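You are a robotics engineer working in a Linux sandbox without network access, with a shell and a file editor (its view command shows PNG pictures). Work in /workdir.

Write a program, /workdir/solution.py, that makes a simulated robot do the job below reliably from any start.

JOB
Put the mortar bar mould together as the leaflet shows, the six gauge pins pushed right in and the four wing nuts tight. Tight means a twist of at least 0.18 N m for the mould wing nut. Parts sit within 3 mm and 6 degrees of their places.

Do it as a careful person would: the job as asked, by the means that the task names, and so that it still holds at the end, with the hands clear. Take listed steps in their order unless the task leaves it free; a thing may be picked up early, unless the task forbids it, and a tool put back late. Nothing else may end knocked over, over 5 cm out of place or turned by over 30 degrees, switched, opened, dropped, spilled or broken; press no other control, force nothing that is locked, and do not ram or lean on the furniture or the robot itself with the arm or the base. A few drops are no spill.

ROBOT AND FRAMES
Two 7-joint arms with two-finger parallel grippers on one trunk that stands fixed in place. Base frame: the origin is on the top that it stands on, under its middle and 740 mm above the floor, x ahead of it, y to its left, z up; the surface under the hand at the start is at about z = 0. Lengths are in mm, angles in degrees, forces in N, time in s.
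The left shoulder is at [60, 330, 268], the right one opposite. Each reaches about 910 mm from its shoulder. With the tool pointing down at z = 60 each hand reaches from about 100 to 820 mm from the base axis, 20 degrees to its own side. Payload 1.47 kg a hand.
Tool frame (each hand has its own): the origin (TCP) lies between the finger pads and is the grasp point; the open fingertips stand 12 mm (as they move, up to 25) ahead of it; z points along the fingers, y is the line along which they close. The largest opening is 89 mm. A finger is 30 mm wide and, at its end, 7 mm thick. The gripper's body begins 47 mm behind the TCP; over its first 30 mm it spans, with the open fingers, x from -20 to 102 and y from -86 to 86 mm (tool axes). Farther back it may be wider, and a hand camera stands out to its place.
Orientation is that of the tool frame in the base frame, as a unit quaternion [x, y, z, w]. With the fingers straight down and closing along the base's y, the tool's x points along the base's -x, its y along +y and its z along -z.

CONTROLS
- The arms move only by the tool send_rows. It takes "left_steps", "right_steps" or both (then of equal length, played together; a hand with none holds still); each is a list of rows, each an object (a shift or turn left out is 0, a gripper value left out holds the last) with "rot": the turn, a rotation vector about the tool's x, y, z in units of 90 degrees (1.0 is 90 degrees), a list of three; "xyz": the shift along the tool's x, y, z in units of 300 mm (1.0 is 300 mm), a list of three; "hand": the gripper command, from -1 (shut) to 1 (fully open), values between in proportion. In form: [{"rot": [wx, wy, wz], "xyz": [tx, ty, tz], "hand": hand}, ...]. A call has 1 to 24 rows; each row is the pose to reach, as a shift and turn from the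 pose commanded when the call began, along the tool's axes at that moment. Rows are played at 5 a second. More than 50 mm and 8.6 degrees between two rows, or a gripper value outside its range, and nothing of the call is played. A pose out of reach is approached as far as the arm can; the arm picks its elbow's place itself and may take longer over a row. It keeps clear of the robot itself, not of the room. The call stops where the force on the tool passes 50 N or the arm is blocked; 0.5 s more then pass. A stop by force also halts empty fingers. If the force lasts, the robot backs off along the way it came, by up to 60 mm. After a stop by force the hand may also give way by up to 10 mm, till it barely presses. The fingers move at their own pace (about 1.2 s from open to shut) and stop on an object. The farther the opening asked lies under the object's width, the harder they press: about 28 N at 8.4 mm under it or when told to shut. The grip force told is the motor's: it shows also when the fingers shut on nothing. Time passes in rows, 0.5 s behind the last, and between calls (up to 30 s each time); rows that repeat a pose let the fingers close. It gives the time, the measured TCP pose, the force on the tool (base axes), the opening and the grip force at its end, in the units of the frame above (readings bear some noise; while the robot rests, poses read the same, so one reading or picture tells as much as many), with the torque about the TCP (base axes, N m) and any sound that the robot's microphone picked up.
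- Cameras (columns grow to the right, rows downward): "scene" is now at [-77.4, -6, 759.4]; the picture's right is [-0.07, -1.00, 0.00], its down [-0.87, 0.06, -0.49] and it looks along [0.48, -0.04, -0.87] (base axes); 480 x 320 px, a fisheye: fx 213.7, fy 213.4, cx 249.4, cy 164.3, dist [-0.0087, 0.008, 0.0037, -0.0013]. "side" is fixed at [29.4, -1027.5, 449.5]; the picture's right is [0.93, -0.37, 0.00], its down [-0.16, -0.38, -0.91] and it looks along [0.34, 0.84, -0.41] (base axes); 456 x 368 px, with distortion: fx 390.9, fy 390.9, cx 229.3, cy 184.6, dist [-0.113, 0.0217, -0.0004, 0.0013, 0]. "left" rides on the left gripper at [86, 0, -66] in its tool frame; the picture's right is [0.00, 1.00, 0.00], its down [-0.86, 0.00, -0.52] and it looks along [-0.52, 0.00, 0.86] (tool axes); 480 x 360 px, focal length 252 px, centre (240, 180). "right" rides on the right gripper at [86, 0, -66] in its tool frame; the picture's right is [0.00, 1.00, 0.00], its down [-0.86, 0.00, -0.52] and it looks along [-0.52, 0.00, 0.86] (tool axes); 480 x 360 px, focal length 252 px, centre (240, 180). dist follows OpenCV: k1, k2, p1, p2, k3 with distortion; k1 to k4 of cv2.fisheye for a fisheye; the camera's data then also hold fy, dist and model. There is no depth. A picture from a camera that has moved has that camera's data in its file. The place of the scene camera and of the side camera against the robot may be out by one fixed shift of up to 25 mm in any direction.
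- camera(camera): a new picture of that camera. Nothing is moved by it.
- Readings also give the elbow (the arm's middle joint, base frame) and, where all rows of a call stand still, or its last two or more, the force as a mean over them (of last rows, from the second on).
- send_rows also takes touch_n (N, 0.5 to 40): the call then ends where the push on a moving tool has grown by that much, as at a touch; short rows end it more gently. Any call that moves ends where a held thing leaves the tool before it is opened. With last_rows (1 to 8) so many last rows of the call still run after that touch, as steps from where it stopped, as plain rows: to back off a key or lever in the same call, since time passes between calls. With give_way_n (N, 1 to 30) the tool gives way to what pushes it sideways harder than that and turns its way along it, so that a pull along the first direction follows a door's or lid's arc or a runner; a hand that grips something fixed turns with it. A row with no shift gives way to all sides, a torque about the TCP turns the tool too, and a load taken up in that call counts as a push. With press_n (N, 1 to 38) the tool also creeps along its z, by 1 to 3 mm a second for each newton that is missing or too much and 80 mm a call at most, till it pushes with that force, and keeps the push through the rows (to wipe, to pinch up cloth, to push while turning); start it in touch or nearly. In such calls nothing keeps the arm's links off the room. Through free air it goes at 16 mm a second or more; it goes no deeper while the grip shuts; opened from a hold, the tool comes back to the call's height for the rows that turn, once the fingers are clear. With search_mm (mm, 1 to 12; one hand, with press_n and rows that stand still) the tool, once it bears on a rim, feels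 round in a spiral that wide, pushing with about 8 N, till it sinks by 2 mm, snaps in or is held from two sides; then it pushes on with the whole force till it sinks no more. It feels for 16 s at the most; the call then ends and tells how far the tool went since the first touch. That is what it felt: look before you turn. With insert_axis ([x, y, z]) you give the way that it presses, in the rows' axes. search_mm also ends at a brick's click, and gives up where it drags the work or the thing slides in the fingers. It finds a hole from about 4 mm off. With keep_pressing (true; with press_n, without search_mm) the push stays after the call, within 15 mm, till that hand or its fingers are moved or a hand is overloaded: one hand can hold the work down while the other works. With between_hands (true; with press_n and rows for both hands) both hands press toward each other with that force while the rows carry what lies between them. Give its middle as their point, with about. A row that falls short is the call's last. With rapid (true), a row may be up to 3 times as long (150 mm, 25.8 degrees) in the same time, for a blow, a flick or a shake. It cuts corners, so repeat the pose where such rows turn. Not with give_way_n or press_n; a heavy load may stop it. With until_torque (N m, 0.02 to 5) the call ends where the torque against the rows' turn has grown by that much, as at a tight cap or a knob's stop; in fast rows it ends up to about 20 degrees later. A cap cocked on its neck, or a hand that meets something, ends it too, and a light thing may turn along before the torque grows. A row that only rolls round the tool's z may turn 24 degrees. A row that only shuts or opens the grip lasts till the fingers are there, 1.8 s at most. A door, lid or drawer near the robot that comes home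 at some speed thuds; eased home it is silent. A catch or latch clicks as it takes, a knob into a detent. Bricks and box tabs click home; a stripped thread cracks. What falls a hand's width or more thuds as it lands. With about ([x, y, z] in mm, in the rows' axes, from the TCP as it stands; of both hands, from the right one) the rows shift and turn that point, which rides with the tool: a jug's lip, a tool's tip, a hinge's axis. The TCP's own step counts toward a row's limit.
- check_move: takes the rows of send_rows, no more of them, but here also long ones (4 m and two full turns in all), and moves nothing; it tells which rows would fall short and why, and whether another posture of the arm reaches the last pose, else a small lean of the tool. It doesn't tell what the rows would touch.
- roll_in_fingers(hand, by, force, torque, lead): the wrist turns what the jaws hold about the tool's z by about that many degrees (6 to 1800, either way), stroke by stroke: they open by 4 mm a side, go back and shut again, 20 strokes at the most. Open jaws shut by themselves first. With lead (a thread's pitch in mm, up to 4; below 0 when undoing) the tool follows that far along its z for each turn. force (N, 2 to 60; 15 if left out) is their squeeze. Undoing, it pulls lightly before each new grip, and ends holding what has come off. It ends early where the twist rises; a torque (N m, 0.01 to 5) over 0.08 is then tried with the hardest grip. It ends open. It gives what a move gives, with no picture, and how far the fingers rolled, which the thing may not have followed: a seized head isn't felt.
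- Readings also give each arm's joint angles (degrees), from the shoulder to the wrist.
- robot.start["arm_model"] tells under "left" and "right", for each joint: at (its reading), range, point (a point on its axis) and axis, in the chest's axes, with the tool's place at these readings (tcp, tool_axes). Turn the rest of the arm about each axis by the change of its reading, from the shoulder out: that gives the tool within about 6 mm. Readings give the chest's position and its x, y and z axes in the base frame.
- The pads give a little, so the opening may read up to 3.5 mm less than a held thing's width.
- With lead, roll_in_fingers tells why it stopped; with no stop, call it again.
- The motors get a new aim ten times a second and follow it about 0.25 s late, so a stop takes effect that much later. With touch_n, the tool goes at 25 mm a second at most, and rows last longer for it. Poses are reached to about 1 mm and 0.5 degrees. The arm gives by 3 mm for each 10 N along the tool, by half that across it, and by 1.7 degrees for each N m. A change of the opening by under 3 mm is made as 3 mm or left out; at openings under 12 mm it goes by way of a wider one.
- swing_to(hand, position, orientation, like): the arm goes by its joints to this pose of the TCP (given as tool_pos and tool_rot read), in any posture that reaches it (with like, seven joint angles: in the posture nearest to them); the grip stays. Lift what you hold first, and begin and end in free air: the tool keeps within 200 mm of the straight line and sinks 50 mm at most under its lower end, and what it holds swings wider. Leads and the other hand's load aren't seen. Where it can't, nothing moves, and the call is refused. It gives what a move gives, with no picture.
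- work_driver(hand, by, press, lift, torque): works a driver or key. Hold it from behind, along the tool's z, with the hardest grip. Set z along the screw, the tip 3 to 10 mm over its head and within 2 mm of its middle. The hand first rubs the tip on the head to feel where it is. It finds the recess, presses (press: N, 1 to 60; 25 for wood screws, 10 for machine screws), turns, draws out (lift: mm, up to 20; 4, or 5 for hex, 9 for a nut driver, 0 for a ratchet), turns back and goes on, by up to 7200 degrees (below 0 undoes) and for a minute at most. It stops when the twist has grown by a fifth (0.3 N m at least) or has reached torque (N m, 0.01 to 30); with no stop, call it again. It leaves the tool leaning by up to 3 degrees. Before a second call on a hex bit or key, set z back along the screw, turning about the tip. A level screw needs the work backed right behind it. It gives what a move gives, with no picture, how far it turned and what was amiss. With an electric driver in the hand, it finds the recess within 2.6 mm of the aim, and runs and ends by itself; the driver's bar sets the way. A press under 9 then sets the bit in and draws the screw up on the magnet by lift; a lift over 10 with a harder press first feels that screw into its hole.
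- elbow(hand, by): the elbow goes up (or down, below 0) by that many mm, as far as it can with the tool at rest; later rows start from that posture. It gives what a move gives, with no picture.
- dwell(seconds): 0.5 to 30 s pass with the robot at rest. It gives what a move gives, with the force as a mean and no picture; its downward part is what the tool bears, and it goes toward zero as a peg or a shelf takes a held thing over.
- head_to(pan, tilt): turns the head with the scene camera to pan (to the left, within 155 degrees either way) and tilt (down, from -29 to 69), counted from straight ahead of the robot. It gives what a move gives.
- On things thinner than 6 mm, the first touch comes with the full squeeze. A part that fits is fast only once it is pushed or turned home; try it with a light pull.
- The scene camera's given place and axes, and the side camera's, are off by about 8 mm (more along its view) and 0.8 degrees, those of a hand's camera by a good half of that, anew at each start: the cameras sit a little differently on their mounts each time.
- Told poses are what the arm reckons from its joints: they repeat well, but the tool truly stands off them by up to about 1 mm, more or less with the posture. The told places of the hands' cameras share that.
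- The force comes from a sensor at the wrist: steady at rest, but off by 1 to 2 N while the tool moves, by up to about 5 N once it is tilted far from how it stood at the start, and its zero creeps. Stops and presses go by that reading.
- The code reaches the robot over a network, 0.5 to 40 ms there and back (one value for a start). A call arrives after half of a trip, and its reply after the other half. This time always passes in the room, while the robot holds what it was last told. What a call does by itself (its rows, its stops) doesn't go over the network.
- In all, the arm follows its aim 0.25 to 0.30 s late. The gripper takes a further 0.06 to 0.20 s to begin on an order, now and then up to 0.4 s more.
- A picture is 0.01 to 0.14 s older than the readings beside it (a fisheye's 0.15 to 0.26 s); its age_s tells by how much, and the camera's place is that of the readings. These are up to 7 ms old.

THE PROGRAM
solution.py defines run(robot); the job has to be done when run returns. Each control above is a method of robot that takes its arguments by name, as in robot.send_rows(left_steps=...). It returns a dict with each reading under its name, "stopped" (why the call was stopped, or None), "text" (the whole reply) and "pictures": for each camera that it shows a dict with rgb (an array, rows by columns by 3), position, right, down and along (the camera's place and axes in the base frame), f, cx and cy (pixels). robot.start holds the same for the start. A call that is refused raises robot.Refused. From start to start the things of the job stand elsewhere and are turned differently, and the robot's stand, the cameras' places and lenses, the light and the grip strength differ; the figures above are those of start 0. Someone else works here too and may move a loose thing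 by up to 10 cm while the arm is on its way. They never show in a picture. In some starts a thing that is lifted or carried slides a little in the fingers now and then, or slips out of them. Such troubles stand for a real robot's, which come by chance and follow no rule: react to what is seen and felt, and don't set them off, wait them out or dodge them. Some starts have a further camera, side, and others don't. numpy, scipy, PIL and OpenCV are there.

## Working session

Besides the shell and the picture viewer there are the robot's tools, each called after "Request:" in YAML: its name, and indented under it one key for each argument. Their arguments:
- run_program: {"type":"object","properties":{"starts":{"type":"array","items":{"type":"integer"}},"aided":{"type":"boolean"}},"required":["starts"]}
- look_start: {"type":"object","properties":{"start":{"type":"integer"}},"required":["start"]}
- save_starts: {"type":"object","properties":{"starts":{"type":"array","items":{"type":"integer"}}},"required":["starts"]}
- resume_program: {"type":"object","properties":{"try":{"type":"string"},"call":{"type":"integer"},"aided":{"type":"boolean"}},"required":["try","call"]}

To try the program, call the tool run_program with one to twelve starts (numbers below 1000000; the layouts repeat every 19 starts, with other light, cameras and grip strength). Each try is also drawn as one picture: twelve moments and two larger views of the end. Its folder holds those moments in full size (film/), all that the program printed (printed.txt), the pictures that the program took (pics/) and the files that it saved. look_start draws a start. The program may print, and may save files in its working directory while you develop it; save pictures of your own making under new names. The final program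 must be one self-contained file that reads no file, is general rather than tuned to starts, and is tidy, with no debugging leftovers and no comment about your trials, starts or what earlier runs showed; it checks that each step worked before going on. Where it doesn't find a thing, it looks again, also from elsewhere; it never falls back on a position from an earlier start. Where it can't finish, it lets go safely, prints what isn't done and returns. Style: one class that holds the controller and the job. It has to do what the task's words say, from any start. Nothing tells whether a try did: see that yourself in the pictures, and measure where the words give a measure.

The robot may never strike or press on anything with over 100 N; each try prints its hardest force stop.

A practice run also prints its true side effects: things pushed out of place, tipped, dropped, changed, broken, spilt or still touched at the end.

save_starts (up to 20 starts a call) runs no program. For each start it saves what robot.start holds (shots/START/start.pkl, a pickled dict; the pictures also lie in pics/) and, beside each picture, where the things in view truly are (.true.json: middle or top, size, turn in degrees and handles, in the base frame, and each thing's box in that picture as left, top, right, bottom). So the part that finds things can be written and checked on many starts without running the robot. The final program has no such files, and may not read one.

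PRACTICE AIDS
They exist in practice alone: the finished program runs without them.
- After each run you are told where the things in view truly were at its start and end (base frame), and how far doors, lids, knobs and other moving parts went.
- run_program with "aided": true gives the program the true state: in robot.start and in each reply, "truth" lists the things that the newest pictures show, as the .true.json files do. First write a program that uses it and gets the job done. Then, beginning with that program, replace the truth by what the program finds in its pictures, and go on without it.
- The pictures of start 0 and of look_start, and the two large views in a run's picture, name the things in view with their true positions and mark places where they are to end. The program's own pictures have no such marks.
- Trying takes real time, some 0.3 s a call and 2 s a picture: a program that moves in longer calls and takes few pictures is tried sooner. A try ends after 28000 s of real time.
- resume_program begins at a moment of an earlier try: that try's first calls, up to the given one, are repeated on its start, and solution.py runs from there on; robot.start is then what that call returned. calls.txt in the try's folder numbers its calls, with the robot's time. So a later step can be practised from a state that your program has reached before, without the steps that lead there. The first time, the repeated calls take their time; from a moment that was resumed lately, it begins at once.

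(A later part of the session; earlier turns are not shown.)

```bash
cd /workdir/dev; cat d_arm.py e_parts.py
```

```text
# ---------------------------------------------------------------- the arm: kinematics and bulk

def arm_from(model, chest):
    axes, points = carry(frame(axes=chest[:3, :3]), model['axis']), carry(chest, model['point'])
    cross = np.array([np.cross(np.eye(3), a) for a in unit(axes)])
    tool = chest @ frame(model['tcp'], Rotation.from_matrix(np.array(model['tool_axes']).T).as_matrix())
    arm = Bag(at=np.array(model['at'], float), limits=np.array(model['range'], float), axes=unit(axes),
              points=points, cross=cross, tool=tool, roll=np.sign(axes[6] @ tool[:3, 2]))
    # Spheres (link, middle, radius), laid out on the arm as it stands with all joints at 0.
    zero = link_frames(arm, np.zeros((1, 7)))[0]
    at_zero = np.array([carry(zero[i], points[i]) for i in range(7)])
    shoulder, elbow, wrist = at_zero[1], at_zero[3], at_zero[5]
    out = np.array([0.0, np.sign(shoulder[1]), 0.0])
    spheres = [(0, shoulder, 52), (1, shoulder - 68 * out, 50), (1, shoulder - 65 * out + 100 * UP, 50),
               (1, shoulder + 140 * UP, 50), (2, shoulder + 220 * UP, 50), (2, elbow, 52),
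               (3, elbow + 62 * out, 50), (3, elbow + 62 * out + (-77, 0, 75), 50),
               (3, wrist - 215 * UP, 50), (4, wrist - 140 * UP, 46), (4, wrist - 70 * UP + 45 * out, 42),
               (4, wrist + 48 * out, 42), (5, wrist, 42)]
    arm.link = np.array([s[0] for s in spheres])
    arm.middles = np.array([carry(inv(zero[s[0]]), s[1]) for s in spheres])
    arm.radii = np.array([s[2] for s in spheres], float)
    return arm


def link_frames(arm, joints):
    """How each link has moved from the model's posture, for many postures at once."""
    angle = np.radians(joints - arm.at)[..., None, None]
    spin = np.eye(3) + np.sin(angle) * arm.cross + (1 - np.cos(angle)) * (arm.cross @ arm.cross)
    links = np.zeros(joints.shape + (4, 4))
    links[..., :3, :3] = spin
    links[..., :3, 3] = arm.points - (spin @ arm.points[..., None])[..., 0]
    links[..., 3, 3] = 1
    for i in range(1, 7):
        links[:, i] = links[:, i - 1] @ links[:, i]
    return links


def tool_frames(arm, joints):
    return link_frames(arm, joints)[:, 6] @ arm.tool


def link_spheres(arm, joints):
    links = link_frames(arm, joints)[:, arm.link]
    return (links[..., :3, :3] @ arm.middles[..., None])[..., 0] + links[..., :3, 3]



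def solve(arm, goals, joints, rounds):
    """Newton steps toward the tool frames, with the third joint held; also tells which postures got there."""
    joints = np.array(joints, float)
    for _ in range(rounds):
        links = link_frames(arm, joints)
        tools = links[:, 6] @ arm.tool
        axes = (links[..., :3, :3] @ arm.axes[..., None])[..., 0]
        points = (links[..., :3, :3] @ arm.points[..., None])[..., 0] + links[..., :3, 3]
        jacobian = np.concatenate([np.cross(axes, tools[:, None, :3, 3] - points), 250 * axes], axis=2)
        jacobian[:, 2] = 0
        twist = np.cross(tools[:, :3, :3], goals[:, :3, :3], axis=1).sum(axis=2) / 2
        miss = np.concatenate([goals[:, :3, 3] - tools[:, :3, 3], 250 * twist], axis=1)
        step = np.linalg.solve(jacobian @ np.swapaxes(jacobian, 1, 2) + 30 * np.eye(7), jacobian @ miss[..., None])
        joints += np.degrees(step[..., 0]) / np.maximum(np.abs(step).max(axis=1) / 0.45, 1)
    return joints, (np.linalg.norm(miss, axis=1) < 0.5) & (np.sum(tools[:, :3, :3] * goals[:, :3, :3], (1, 2)) > 2.9)


def postures(arm, goals):
    """For each tool frame, postures with the elbow swung out by different amounts, and which of them are real."""
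    way = goals[:, :3, 3] - 247 * goals[:, :3, 2] - arm.points[0]
    azimuth = np.arctan2(way[:, 1], way[:, 0])
    lean = np.arctan2(goals[:, 0, 2] * np.cos(azimuth) + goals[:, 1, 2] * np.sin(azimuth), -goals[:, 2, 2])
    out, up = np.hypot(way[:, 0], way[:, 1]) - 76 * np.cos(lean), way[:, 2] - 76 * np.sin(lean)
    bend = np.arccos(np.clip((out ** 2 + up ** 2 - 298 ** 2 - 351 ** 2) / (2 * 298 * 351), -0.99, 0.97))
    joints = np.zeros((len(goals), 7))
    joints[:, 0] = np.degrees(azimuth) * arm.axes[0, 2]
    joints[:, 1] = np.degrees(np.arctan2(out, up) - np.arctan2(351 * np.sin(bend), 298 + 351 * np.cos(bend))) - 10
    joints[:, 3] = np.degrees(bend) + 23
    joints[:, 5] = 180 - np.degrees(lean) - joints[:, 1] - joints[:, 3]
    rest = np.swapaxes(tool_frames(arm, joints)[:, :3, :3], 1, 2) @ goals[:, :3, :3]
    joints[:, 6] = np.degrees(np.arctan2(rest[:, 1, 0] - rest[:, 0, 1], rest[:, 0, 0] + rest[:, 1, 1])) * arm.roll
    found = [solve(arm, goals, joints, 9)]
    for sign in (1, -1):
        joints = found[0][0].copy()
        for swivel in (22, 45, 70):
            joints[:, 2] = sign * swivel
            found.append(solve(arm, goals, joints, 6))
            joints = found[-1][0].copy()
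    return wrap(np.stack([f[0] for f in found], axis=1)), np.stack([f[1] for f in found], axis=1)


def strain(arm, joints):
    """How awkward postures are: near a joint's end, a straight elbow or wrist, or swung far out."""
    room = np.minimum(joints - arm.limits[:, 0], arm.limits[:, 1] - joints)
    room[..., 3] = np.minimum(room[..., 3], joints[..., 3] - 30)
    room[..., 5] = np.minimum(room[..., 5], np.abs(joints[..., 5]) - 6)
    cost = (np.maximum(30 - room, 0) ** 2).sum(axis=-1) / 200 + (joints[..., 2] / 60) ** 2
    return np.where(room.min(axis=-1) > 5, cost, np.inf)


def grown(solids, margin):
    return [planes - (0, 0, 0, margin) for planes in solids]


def clearance(middles, radii, solids):
    """For each row of spheres, the least distance to any of the convex solids."""
    starts = np.cumsum([0] + [len(planes) for planes in solids[:-1]])
    planes = np.vstack(solids).astype(np.float32)
    heights = middles.astype(np.float32) @ planes[:, :3].T + planes[:, 3]
    return (np.maximum.reduceat(heights, starts, axis=-1).min(axis=-1) - radii).min(axis=-1)


def sphere_gap(middles, radii, others, other_radii):
    apart = np.linalg.norm(middles[..., :, None, :] - others[..., None, :, :], axis=-1)
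    return (apart - radii[:, None] - other_radii).min(axis=(-1, -2))


def carry_all(frames, points):
    return np.asarray(points, float) @ np.swapaxes(frames[..., :3, :3], -1, -2) + frames[..., None, :3, 3]
# ---------------------------------------------------------------- the parts
# base: origin under its middle, end plates run along y.  bars: origin under the middle, x along them,
# a plate's grooves face +y.  pin: origin on its axis at the head's shoulder, x to the tip.
# nut: origin under the hub, z along the thread, x along the wings.

BASE_TOP, BAR_HEIGHT, STUD_TOP = 12.0, 40.0, 65.0
MOULD_TOP = BASE_TOP + BAR_HEIGHT
STUDS = [(x, y) for x in (-86.0, 86.0) for y in (-91.0, 91.0)]
GROOVES = (-75.0, -25.0, 25.0, 75.0)
PIN_HOLES = (-50.0, 0.0, 50.0)
HALF = {'plate': (100.0, 6.0), 'wall': (82.5, 5.0)}
COUNT = {'plate': 2, 'wall': 4, 'pin': 6, 'nut': 4}
PIN_LYING = shift(z=7)
NUT_LYING = shift(y=10.5, z=6) @ turn(x=90)
PLACES = {
    'plate': [flat(-86, 0, -90, BASE_TOP), flat(86, 0, 90, BASE_TOP)],
    'wall': [flat(0, y, 0, BASE_TOP) for y in GROOVES],
    'pin': [flat(x, y, 180 * (x > 0), BASE_TOP + 20) for x in (-92, 92) for y in PIN_HOLES],
    'nut': [flat(x, y, 0, MOULD_TOP) for x, y in STUDS],
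}


def block(x0, x1, y0, y1, z0, z1):
    return prism_solid(rect(x0, x1, y0, y1), z0, z1)


def base_shape():
    slab = rect(-101.7, 101.7, -107.7, 107.7)
    rods = [((x, y, BASE_TOP + 3), (x, y, STUD_TOP - 2), 2.9) for x, y in STUDS]
    body = shape(prism_lines(slab, 0.4, BASE_TOP - 0.4), [prism_solid(slab, 0.4, BASE_TOP - 0.4)], rods, step=4.0)
    body.solids += [prism_solid(ngon(2.9, 6) + stud, BASE_TOP, STUD_TOP) for stud in STUDS]
    return body


def plate_shape():
    cuts = [x + side * 5.4 for x in GROOVES for side in (-1, 1)]
    outline = [(-99.9, -5.95), (99.9, -5.95), (99.9, 5.95)]
    for x in GROOVES[::-1]:
        outline += [(x + 5.4, 5.95), (x + 5.4, 3), (x - 5.4, 3), (x - 5.4, 5.95)]
    lines = prism_lines(np.array(outline + [(-99.9, 5.95)]), 0.1, 39.9)
    ends = [-99.9] + cuts + [99.9]
    solids = [block(-99.9, 99.9, -5.95, 3, 0.1, 39.9)]
    solids += [block(a, b, -5.95, 5.95, 0.1, 39.9) for a, b in zip(ends[::2], ends[1::2])]
    for x in (-91, 91):
        lines += loop(lift(ngon(3.5, 14) + (x, 0), 39.9))
    for x, y in itertools.product(PIN_HOLES, (-5.95, 5.95)):
        lines += loop(lift(ngon(3.1, 14), 0, shift(x, y, 20) @ turn(x=90)))
    return shape(lines, solids, step=2.5)


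def wall_shape():
    outline = rect(-82.4, 82.4, -4.9, 4.9)
    return shape(prism_lines(outline, 0.1, 39.9), [prism_solid(outline, 0.1, 39.9)], step=2.0)


def pin_shape():
    along = turn(y=90)
    head, shaft = ngon(8.0, 6, 30), ngon(3.0, 8)
    body = shape(prism_lines(head, -16, 0, along) + loop(lift(ngon(1.8, 8), 23.8, along)),
                 [prism_solid(head, -16, 0, along), prism_solid(ngon(2.9, 8), 0, 22, along)],
                 [((1, 0, 0), (21, 0, 0), 2.95)], step=1.2)
    body.brass = [np.vstack([lift(head, z, along) for z in (-16, 0)])]
    body.steel = [np.vstack([lift(shaft, z, along) for z in (0, 23)])]
    return body


def nut_shape():
    wing = np.array([(5.3, 2), (8, 2), (17.4, 11), (18, 17), (16.4, 20.2), (13, 21), (10.4, 19), (5.3, 11)])
    hub = ngon(6.0, 18)
    sides = [turn(x=90), turn(z=180) @ turn(x=90)]
    lines = loop(lift(hub, 0)) + loop(lift(hub, 11)) + loop(lift(ngon(3.0, 12), 11))
    for side, z in itertools.product(sides, (-1.5, 1.5)):
        lines += loop(lift(wing, z, side))[:-1]
    body = shape(lines, [prism_solid(hub, 0, 11)] + [prism_solid(wing, -1.5, 1.5, side) for side in sides],
                 [((0, 0, 0.5), (0, 0, 10.5), 6.0)], step=1.2)
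    body.brass = [np.vstack([lift(hub, z) for z in (0, 11)])]
    body.brass += [np.vstack([lift(wing, z, side) for z in (-1.5, 1.5)]) for side in sides]
    body.steel = []
    return body


SHAPES = {'base': base_shape(), 'plate': plate_shape(), 'wall': wall_shape(), 'pin': pin_shape(), 'nut': nut_shape()}
BOXES = {'plate': (-100, 100, -6, 6, 0, 40), 'wall': (-82.5, 82.5, -5, 5, 0, 40),
         'pin': (-16, 24, -8, 8, -7, 7), 'nut': (-18, 18, -6, 6, 0, 21)}


def middle(kind, pose):
    return carry(pose, np.reshape(BOXES[kind], (3, 2)).mean(axis=1))


def box_solid(box, pose):
    return block(*box) @ inv(pose)


def joined(bodies):
    """One shape made of (shape, frame) pairs."""
    return Bag(points=np.vstack([carry(t, b.points) for b, t in bodies]), step=4.0,
               tangents=np.vstack([b.tangents @ t[:3, :3].T for b, t in bodies]),
               owner=np.concatenate([b.owner for b, _ in bodies]),
               solids=[planes for b, t in bodies for planes in placed_solids(b, t)],
               rods=[(carry(t, p), carry(t, q), r) for b, t in bodies for p, q, r in b.rods])


# The workplace, in the frame of the leaflet's foot: the leaflet leans in front of the bench's back wall.
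LEAFLET_FACE = turn(y=-60)
LEAFLET_SIDE = np.array([(-3.0, 0), (200, 0), (200, 268), (150, 268)])
LEAFLET_SHEET = shape(loop(lift(rect(0, 300, -210, 210), 0, LEAFLET_FACE)), step=4.0)
BENCH = rect(-600, 190, -630, 630)
BENCH_TOP = np.array([[0.0, 0, 1, 0]])
WALLS = [np.array([[-1.0, 0, 0, 190]]), np.array([[0.0, 1, 0, 680]])]


# ---------------------------------------------------------------- the gripper, and the robot's fixed parts

CAMERA_MOUNT = shift(86.1, 0, -65.5) @ turn(y=-31.12) @ turn(z=90)
SHOULDERS = {'left': np.array([60.0, 330.0]), 'right': np.array([60.0, -330.0])}
PEDESTALS = {hand: [prism_solid(ngon(52, 8) + xy, 0, 215), prism_solid(ngon(68, 8) + xy, 0, 12),
                    block(xy[0] - 100, xy[0], xy[1] - 25, xy[1] + 25, 0, 50)] for hand, xy in SHOULDERS.items()}
POLE = [prism_solid(ngon(54, 8), 0, 82), block(-95, 82, -26, 26, 78, 116),
        prism_solid(ngon(27, 8), 0, 760, shift(-5, 0, 100) @ turn(y=-15))]
STAND = [np.vstack([lift(ngon(radius, 12) + xy, z) for z in (0, top)])
         for xy in SHOULDERS.values() for radius, top in ((72, 14), (56, 215))]
STAND += [np.vstack([lift(rect(-42, 60, y - 28, y + 28), z) for z in (0, 52)]) for y in (330, -330)]
STAND += [np.vstack([lift(ngon(56, 12), z) for z in (0, 82)]),
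          np.vstack([lift(rect(-95, 84, -28, 28), z) for z in (76, 118)]),
          np.vstack([lift(ngon(30, 12), z, shift(-5, 0, 100) @ turn(y=-15)) for z in (0, 560)])]


def fingertip(width):
    """How far the fingertips stand ahead of the TCP at an opening."""
    return 24.8 - 55 + np.sqrt(55 ** 2 - ((width - 18) / 2) ** 2)


def finger_shape(width):
    """The stretches of the fingers' outline that the hand camera sees clearly."""
    tip, lines = fingertip(width), []
    for s in (1, -1):
        inner, outer = s * width / 2, s * (width / 2 + 6.9)
        lines += [((-11, inner, tip - 0.6), (11, inner, tip - 0.6)),
                  ((-15.1, inner, tip - 36), (-15.1, inner, tip - 6)),
                  ((15.1, outer, tip - 19), (15.1, outer, tip - 4)),
                  ((15.1, inner + s * 3.2, tip - 1.5), (15.1, inner + s * 6.2, tip - 1.5))]
    return shape(lines, step=1.0)


def finger_boxes(width):
    """Boxes (x0, x1, y0, y1, z0, z1) round the pads, their ribs and their hinges."""
    tip, y = fingertip(width), width / 2
    boxes = [(-15.2, 15.2, y, y + 7, tip - 41, tip), (-11, 11, y + 5, y + 14, tip - 48, tip - 19),
             (-17, 19, y + 1, y + 22, tip - 70, tip - 41), (-17, 19, y + 8, y + 45, tip - 90, tip - 56)]
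    return boxes + [(x0, x1, -y1, -y0, z0, z1) for x0, x1, y0, y1, z0, z1 in boxes]


def box_corners(box):
    return np.array(list(itertools.product(box[0:2], box[2:4], box[4:6])), float)


def hand_spheres(width):
    """Rows of (x, y, z, radius) in the tool's frame that fill the gripper and the wrist."""
    tip, y = fingertip(width), width / 2
    half = [(x, y + 3.5, tip - z, 3.5) for x in (-12.2, -4, 4, 12.2) for z in (3, 12, 22, 33)]
    half += [(0, y + 7, tip - 26, 7), (-6, y + 10, tip - 50, 12), (6, y + 10, tip - 50, 12),
             (0, y + 26, tip - 68, 17), (0, 30, -70, 23), (0, 16, -110, 37)]
    spheres = half + [(x, -v, z, r) for x, v, z, r in half]
    spheres += [(0, 0, -68, 23), (86, 0, -68, 19), (60, 0, -90, 12), (-40, 0, -84, 20), (-40, 0, -106, 20)]
    return np.array(spheres + [(0, 0, z, 42) for z in (-155, -200, -245)], float)


def load_spheres(kind, grip):
    """The same for a part that is held at grip (its frame in the tool's frame)."""
    if kind in HALF:
        length, radius = HALF[kind]
        rows = [(x, 0, z, radius) for x in np.linspace(radius - length, length - radius, 9) for z in (radius, 34)]
    elif kind == 'pin':
        rows = [(-8, 0, 0, 7), (8, 0, 0, 3), (21, 0, 0, 3)]
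    else:
        rows = [(0, 0, 6, 6), (-14, 0, 16, 4), (14, 0, 16, 4)]
    rows = np.array(rows, float)
    return np.column_stack([carry(grip, rows[:, :3]), rows[:, 3]])



def overlap(a, b):
    """Whether two sightings are of the same spot, so that only one of them can be right."""
    for one, other in ((a, b), (b, a)):
        inside = carry(inv(one.pose), middle(other.kind, other.pose))
        box = np.reshape(BOXES[one.kind], (3, 2))
        if np.all((inside > box[:, 0] - 14) & (inside < box[:, 1] + 14)):
            return True
    return False
```

```bash
cd /workdir/dev; cat f_find.py
```

```text
# ---------------------------------------------------------------- finding things in pictures

def make_view(picture, correction=np.eye(4)):
    axes = np.column_stack([picture['right'], picture['down'], picture['along']])
    told = frame(picture['position'], Rotation.from_matrix(axes).as_matrix())
    image = cv2.GaussianBlur(picture['rgb'].astype(np.float32), (0, 0), 0.6)
    logs = np.log(image + 8)
    return Bag(image=image, told=told, camera=told @ correction, tool=told @ inv(CAMERA_MOUNT),
               f=np.array([picture['f'], picture.get('fy', picture['f'])]), dist=picture.get('dist'),
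               centre=np.array([picture['cx'], picture['cy']]) - 0.5, free=np.ones(image.shape[:2], np.float32),
               warm=logs[..., 0] - logs[..., 2], green=logs[..., 1] - logs[..., 0], light=logs.mean(axis=2))


def cover(view, corners, mask=None, value=0.0):
    """Paint over the outline of a convex body, given by its corners."""
    local = carry(inv(view.camera), corners)
    front, behind = local[local[:, 2] >= 10], local[local[:, 2] < 10]
    cuts = [a + (b - a) * (a[2] - 10) / (a[2] - b[2]) for a in front for b in behind]
    if len(front):
        pixels = project(view, np.vstack([front] + cuts), np.eye(4))
        hull = cv2.convexHull(np.clip(pixels * 8, -3e5, 3e5).astype(np.int32))
        cv2.fillConvexPoly(view.free if mask is None else mask, hull, value, shift=3)


def cover_spheres(view, spheres):
    cube = box_corners((-1, 1, -1, 1, -1, 1))
    ball = np.vstack([cube * 0.62, np.eye(3) * 1.07, np.eye(3) * -1.07])
    for sphere in spheres:
        if carry(inv(view.camera), sphere[:3])[2] > 0.3 * sphere[3]:
            cover(view, sphere[:3] + ball * sphere[3])


def plane_grid(x_range, y_range, step, z=0.0):
    x, y = np.meshgrid(np.arange(*x_range, step), np.arange(*y_range, step), indexing='ij')
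    return np.dstack([x, y, np.full(x.shape, z)]).astype(float)


def read(view, channel, points):
    """A channel's values at places in the room, and whether the picture shows these places."""
    pixels = project(view, points)
    shown = sample(view.free, pixels, cv2.BORDER_CONSTANT) > 0.99
    return sample(channel, pixels), shown & (carry(inv(view.camera), points)[..., 2] > 10)


def edge_evidence(view, pixels, along, blur=1.0):
    """0 to 1: whether the picture has an edge of that direction at these pixels."""
    cache = vars(view).setdefault('tensors', {})
    if blur not in cache:
        gx, gy = (cv2.Scharr(view.image, cv2.CV_32F, i, 1 - i) / 32 for i in (1, 0))
        tensor = np.dstack([(gx * gx).mean(axis=2), (gx * gy).mean(axis=2), (gy * gy).mean(axis=2)])
        cache[blur] = cv2.GaussianBlur(tensor, (0, 0), blur)
    j = sample(cache[blur], pixels)
    u, v = along[..., 0], along[..., 1]
    across = np.sqrt(np.maximum(j[..., 0] * v * v - 2 * j[..., 1] * u * v + j[..., 2] * u * u, 0))
    lengthwise = np.sqrt(np.maximum(j[..., 0] * u * u + 2 * j[..., 1] * u * v + j[..., 2] * v * v, 0))
    strength = np.maximum(across - 1.3 * lengthwise - 0.5, 0)
    return strength / (strength + 3)


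def edge_scores(view, points, tangents, locals_, blur):
    """The edge evidence of the same samples under many frames, as seen from the camera."""
    turned = np.swapaxes(locals_[:, :3, :3], 1, 2)
    placed = points @ turned + locals_[:, None, :3, 3]
    pixels = project(view, placed, np.eye(4))
    along = unit(project(view, placed + tangents @ turned, np.eye(4)) - pixels)
    return edge_evidence(view, pixels, along, blur), pixels


def spot_base(view, around=None):
    """The green base, roughly: a frame that may be out by a quarter turn."""
    step = 4.0
    grid = plane_grid((-100, 900), (-700, 700), step, BASE_TOP)
    (green, shown), (light, _) = (read(view, channel, grid) for channel in (view.green, view.light))
    shown &= light > np.log(20)
    near = shown & (np.linalg.norm(grid - ((330, 0, 0) if around is None else around), axis=2) < 400)
    if near.sum() < 500:
        return None
    is_green = shown & (green > np.percentile(green[near], 25) + 0.2)
    is_green = ndimage.binary_opening(ndimage.binary_closing(is_green, iterations=4), iterations=6)
    labels, count = ndimage.label(is_green)
    patches = [grid[labels == i + 1] for i in range(count)]
    patches = [p for p in patches if 0.3 < len(p) * step ** 2 / (204 * 216) < 1.4]
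    if not patches:
        return None
    origin = np.zeros(3) if around is None else around
    patch = max(patches, key=lambda p: min(len(p) * step ** 2, 43000) - 20 * np.linalg.norm(p.mean(axis=0) - origin))
    (x, y), _, yaw = cv2.minAreaRect(patch[:, :2].astype(np.float32))
    return flat(x, y, yaw)


def leaflet_match(views, poses):
    """How well the leaflet's light sheet and dark figures show at each of the poses (-1 to 1)."""
    up, side = np.meshgrid(np.arange(8, 300, 14.0), np.arange(-203, 210, 14.0), indexing='ij')
    dark = (np.abs(side + 128) < 50) & (np.abs(up - 62) < 52)
    for y, x, wide, high in ((24, 62, 75, 46), (150, 185, 50, 28), (48, 188, 30, 18), (-55, 190, 38, 24)):
        dark |= np.abs(side - y) / wide + np.abs(up - x) / high < 1
    places = carry_all(poses @ LEAFLET_FACE, np.column_stack([up.ravel(), side.ravel(), np.zeros(up.size)]))
    total = 0
    for view in views:
        blur = 6 * view.f[0] / np.linalg.norm(places.mean(axis=(0, 1)) - view.camera[:3, 3])
        value, shown = read(view, cv2.GaussianBlur(np.exp(view.light), (0, 0), blur), places)
        count = np.maximum(shown.sum(axis=1, keepdims=True), 1)
        a, b = ((c - (c * shown).sum(axis=1, keepdims=True) / count) * shown for c in (value, -1.0 * dark.ravel()))
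        total += (a * b).sum(1) / np.sqrt(((a * a).sum(1) + 1) * ((b * b).sum(1) + 15))
    return total / len(views)


def settle_leaflet(views, pose):
    for size in (16, 12, 8, 4, 2):
        poses = np.array([pose @ flat(size * i, size * j, size * k / 4)
                          for i, j, k in itertools.product((-1, 0, 1), repeat=3)])
        match = leaflet_match(views, poses)
        pose = poses[match.argmax()]
    return Bag(pose=pose, match=float(match.max()))


def spot_leaflet(views, base):
    """The leaflet's foot, with x pointing away from its reader; it stands somewhere behind the base."""
    leads = []
    for yaw in np.arange(-120, 121, 7.5):
        poses = np.array([flat(*base[:2, 3], yaw) @ shift(x, y)
                          for x in range(130, 440, 24) for y in range(-240, 241, 24)])
        match = leaflet_match(views[-1:], poses)
        leads.append((match.max(), poses[match.argmax()]))
    leads.sort(key=lambda lead: -lead[0])
    return max((settle_leaflet(views, pose) for _, pose in leads[:5]), key=lambda found: found.match)


def guess_camera(views):
    """The hand camera's shift on its mount, roughly, from the fingers' outline at several openings."""
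    offsets = np.array(list(itertools.product(np.arange(-18, 19, 1.5), np.arange(-18, 19, 1.5), range(-15, 16, 3))))
    locals_ = np.repeat(inv(CAMERA_MOUNT)[None], len(offsets), axis=0)
    locals_[:, :3, 3] -= offsets
    total = 0
    for view in views:
        body = finger_shape(view.width)
        evidence, pixels = edge_scores(view, body.points[::3], body.tangents[::3], locals_, 1.8)
        pads = [(x, s * (view.width / 2 + 3), fingertip(view.width) - z) for s in (1, -1)
                for x, z in ((15, 5), (15, 15), (0, 4), (-11, 5), (-11, 20))]
        light = sample(view.light, project(view, carry_all(locals_, pads), np.eye(4)))
        total += evidence.mean(axis=1) - 0.3 * light.mean(axis=1)
    return shift(*offsets[total.argmax()])


def fit_level(view, body, pose, pivot, blockers, spread, reaches):
    """Fit a thing that rests on something level: shift, turn about the upright, and a little height."""
    blockers = [planes @ view.camera for planes in blockers]

    def place(x):
        return shift(*pivot) @ flat(*x) @ shift(*-pivot) @ pose

    result = fit(lambda x: [(view, body, inv(view.camera) @ place(x), blockers, False)], spread, reaches)
    result.pose = place(result.x)
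    return result


def fit_flat(view, kind, pose, blockers=(), spread=(6, 6, 6, 0.5), reaches=(4, 3, 2, 1.5)):
    result = fit_level(view, SHAPES[kind], pose, middle(kind, pose), blockers, spread, reaches)
    result.kind = kind
    return result


def bar_marks(view, kind, pose, blockers):
    """How well a bar's ends, its length, its colour and (for a plate) its grooves show where they should."""
    local = inv(view.camera) @ pose
    edges = seen_edges(view, SHAPES[kind], local, [planes @ view.camera for planes in blockers])
    found, contrast = find_edges(view, edges, 2)
    good = (np.abs(found) < 0.9) * np.clip((contrast - 1.5) / 4, 0, 1)
    length = HALF[kind][0]
    x, z = edges.points[:, 0], edges.points[:, 2]
    ends = [good[s * x > length - 0.5] for s in (1, -1)]
    line = carry(pose, [(v, -1.5 * (kind == 'plate'), BAR_HEIGHT) for v in np.linspace(-0.8, 0.8, 17) * length])
    warm, shown = read(view, view.warm, line)
    if shown.mean() < 0.5 or min(len(ends[0]), len(ends[1])) < 3 or (z > 39).sum() < 40:
        return None
    grey = np.mean(np.clip((view.bench_warm - warm[shown]) / 0.15, 0, 1))
    return Bag(grey=float(grey), edges=float(good.mean()), ends=float(min(e.mean() for e in ends)))


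def groove_side(view, pose):
    """Above 0 if a plate's grooves are on its +y side, below 0 if on the other."""
    contrast = []
    for side in (1, -1):
        grooves = [(x + d, side * 4.7, BAR_HEIGHT) for x in GROOVES for d in (-2.5, 2.5)]
        lands = [(x + 4.2 * d, side * 4.7, BAR_HEIGHT) for x in GROOVES for d in (-2.5, 2.5)]
        (a, shown), (b, also) = (read(view, view.image, carry(pose, p)) for p in (grooves, lands))
        both = shown & also
        contrast.append(np.linalg.norm((a - b)[both].mean(axis=0)) if both.any() else 0.0)
    return (contrast[0] - contrast[1]) / (sum(contrast) + 6)


def find_bars(view, blockers=(), around=None):
    """Upright walls and end plates: every long straight edge is tried as a bar's top edge."""
    grey = np.clip(np.exp(view.light) - 8 + 60 * (view.warm - view.bench_warm), 0, 255)
    detector = cv2.createLineSegmentDetector(cv2.LSD_REFINE_STD, 0.8, 0.6, 1.2)
    channels = (grey, view.image[..., 2], np.clip(150 + 300 * (view.warm - view.bench_warm), 0, 255))
    segments = [detector.detect(c.astype(np.uint8))[0] for c in channels]
    segments = np.vstack([np.zeros((0, 1, 4))] + [s for s in segments if s is not None]).reshape(-1, 2, 2)
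    segments = segments[sample(view.open, segments.mean(axis=1)) > 0.5]
    guesses = []
    for a, b in on_plane(view, segments, BAR_HEIGHT):
        span = np.linalg.norm(b - a)
        if not 30 < span < 230 or (around is not None and np.linalg.norm((a + b)[:2] / 2 - around[:2]) > 230):
            continue
        line = flat(*(a + b)[:2] / 2, np.degrees(np.arctan2(b[1] - a[1], b[0] - a[0])))
        for (kind, (length, half)), side in itertools.product(HALF.items(), (1, -1)):
            slack = max(length - span / 2, 0) + 6
            poses = np.array([line @ shift(x, side * half) for x in np.arange(-slack, slack, 3.0)])
            guesses.append((kind,) + rate_bars(view, kind, poses))
    tried, bars = [], []
    for kind, merit, pose in sorted(guesses, key=lambda g: -g[1])[:60]:
        if merit < 0.2 or any(k == kind and gap(p, pose) < 5 for k, p in tried) or len(tried) > 20:
            continue
        tried.append((kind, pose))
        bar = fit_flat(view, kind, pose, blockers, spread=(4, 4, 3, 0.3), reaches=(3, 2, 1.5))
        bar.side = groove_side(view, bar.pose) if kind == 'plate' else 1.0
        if kind == 'plate':
            bar = Bag(**{**vars(fit_flat(view, kind, bar.pose @ turn(z=180 * (bar.side < 0)), blockers,
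                                         spread=(2, 2, 1, 0.3), reaches=(2, 1.5))), 'side': abs(bar.side)})
        bar.marks = bar_marks(view, kind, bar.pose, blockers)
        if bar.marks:
            bar.merit, bar.whole = (bar.marks.edges + bar.marks.ends) / 2 * bar.marks.grey, True
            bars.append(bar)
    kept = []
    for bar in sorted(bars, key=lambda b: -b.merit):
        overlaps = any(np.all(np.abs(carry(inv(k.pose), bar.pose[:3, 3])[:2]) < (120, 30)) for k in kept)
        if bar.merit > 0.4 and not overlaps:
            kept.append(bar)
    return kept


def rate_bars(view, kind, poses):
    """The best of some guesses at a bar, by the edges and the greyness of its top and by its foot."""
    length, half = HALF[kind]
    xs = np.linspace(-0.95, 0.95, 12) * length
    near = np.sign(carry(inv(poses[0]), view.camera[:3, 3])[1]) * half
    sides = [(x, y, z) for y, z in ((half, BAR_HEIGHT), (-half, BAR_HEIGHT), (near, 0)) for x in xs]
    ends = [(s * length, y * half, BAR_HEIGHT) for s in (1, -1) for y in (-0.4, 0, 0.4)]
    tangents = np.array([(1, 0, 0)] * len(sides) + [(0, 1, 0)] * len(ends), float)
    evidence, _ = edge_scores(view, np.array(sides + ends), tangents, inv(view.camera) @ poses, 1.0)
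    top = np.array([(x, -0.2 * half, BAR_HEIGHT) for x in xs]) @ np.swapaxes(poses[:, :3, :3], 1, 2)
    pixels = project(view, top + poses[:, None, :3, 3])
    grey = np.clip((view.bench_warm - sample(view.warm, pixels)) / 0.15, 0, 1)
    grey *= sample(view.open, pixels, cv2.BORDER_CONSTANT)
    merit = grey.mean(axis=1) * (0.65 * evidence[:, :len(sides)].mean(1) + 0.35 * evidence[:, len(sides):].mean(1))
    return float(merit.max()), poses[merit.argmax()]


def silhouette(view, pieces, pose, corner, size, zoom):
    canvas = np.zeros((size[1] * zoom, size[0] * zoom), np.uint8)
    for piece in pieces:
        pixels = (project(view, carry(pose, piece)) - corner + 0.5) * zoom - 0.5
        cv2.fillConvexPoly(canvas, cv2.convexHull((pixels * 16).astype(np.int32)), 255, shift=4)
    return cv2.resize(canvas, tuple(size), interpolation=cv2.INTER_AREA) / 255.0


def brass_map(view):
    return np.clip((view.warm - view.bench_warm - 0.14) / 0.24, 0, 1)


def brass_match(view, kind, pose, brass, corner):
    """How well a pin or nut at pose explains a patch of the brass map, and the shift (px) that would help."""
    size, body = brass.shape[::-1], SHAPES[kind]
    window = np.s_[corner[1]:corner[1] + size[1], corner[0]:corner[0] + size[0]]
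    drawn = silhouette(view, body.brass, pose, corner, size, 3) * view.free[window]
    merit = np.minimum(drawn, brass).sum() / max(np.maximum(drawn, brass).sum(), 1)
    if kind == 'pin':
        shaft = carry(pose, [(x, y, 0.5) for x in (8, 12, 16, 20) for y in (-1, 1)])
        warm, shown = read(view, view.warm, shaft)
        shown &= ~hidden(shaft, view.camera[:3, 3], placed_solids(body, pose)[:1])
        grey = np.clip((view.bench_warm - warm[shown]) / 0.15, 0, 1)
        merit += 0.3 * (grey.sum() + 0.5) / (len(grey) + 1) - 0.17
    if drawn.sum() < 3:
        return 0.0, np.zeros(2)
    return merit, (np.array(ndimage.center_of_mass(brass)) - ndimage.center_of_mass(drawn))[::-1]


def find_brass(view, blockers=(), around=None):
    """Pins, standing nuts and lying nuts on the bench, told apart by their outlines."""
    brass = brass_map(view) * view.open
    labels, _ = ndimage.label(ndimage.binary_dilation(brass > 0.5, iterations=2))
    things = []
    for i, box in enumerate(ndimage.find_objects(labels)):
        pixel = np.array(ndimage.center_of_mass(brass[box] * (labels[box] == i + 1)))[::-1]
        pixel += (box[1].start, box[0].start)
        spot = on_plane(view, pixel, 8.0)
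        scale = view.f[0] / carry(inv(view.camera), spot)[2]
        area = (brass[box] * (labels[box] == i + 1)).sum() / scale ** 2
        if not 70 < area < 900 or scale < 0.4 or (around is not None and np.linalg.norm((spot - around)[:2]) > 150):
            continue
        low = np.maximum(pixel - 34 * scale, 0).astype(int)
        window = np.s_[low[1]:int(pixel[1] + 34 * scale), low[0]:int(pixel[0] + 34 * scale)]
        own = labels[window] == i + 1
        patch = np.maximum(brass[window] * own, ndimage.binary_fill_holes(own & (brass[window] > 0.5)) * 0.9)
        options = []
        for kind, rest, yaws in (('pin', shift(x=8) @ PIN_LYING, 360), ('nut', NUT_LYING, 360), ('nut', np.eye(4), 180)):
            rated = []
            for yaw in range(0, yaws, 15):
                pose = flat(spot[0], spot[1], yaw) @ rest
                pose = shift(*(on_plane(view, pixel + brass_match(view, kind, pose, patch, low)[1], 8.0) - spot)) @ pose
                rated.append((brass_match(view, kind, pose, patch, low)[0], pose))
            for merit, pose in sorted(rated, key=lambda r: -r[0])[:2]:
                options.append(Bag(kind=kind, pose=pose, merit=merit))
        lead = max(option.merit for option in options)
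        fitted = []
        for option in options:
            if option.merit > lead - 0.12:
                thing = fit_flat(view, option.kind, option.pose, blockers, (2, 2, 10, 0.3), (2.5, 2, 1.5))
                thing.merit = brass_match(view, thing.kind, thing.pose, patch, low)[0] + 0.2 * (thing.score - 0.7)
                fitted.append(thing)
        thing = max(fitted, key=lambda t: t.merit)
        thing.whole = bool(np.all(view.open[window][ndimage.binary_dilation(own)] > 0.5)) and \
            min(box[0].start, box[1].start, brass.shape[0] - box[0].stop, brass.shape[1] - box[1].stop) > 0
        if thing.merit > 0.4:
            things.append(thing)
    return things
```

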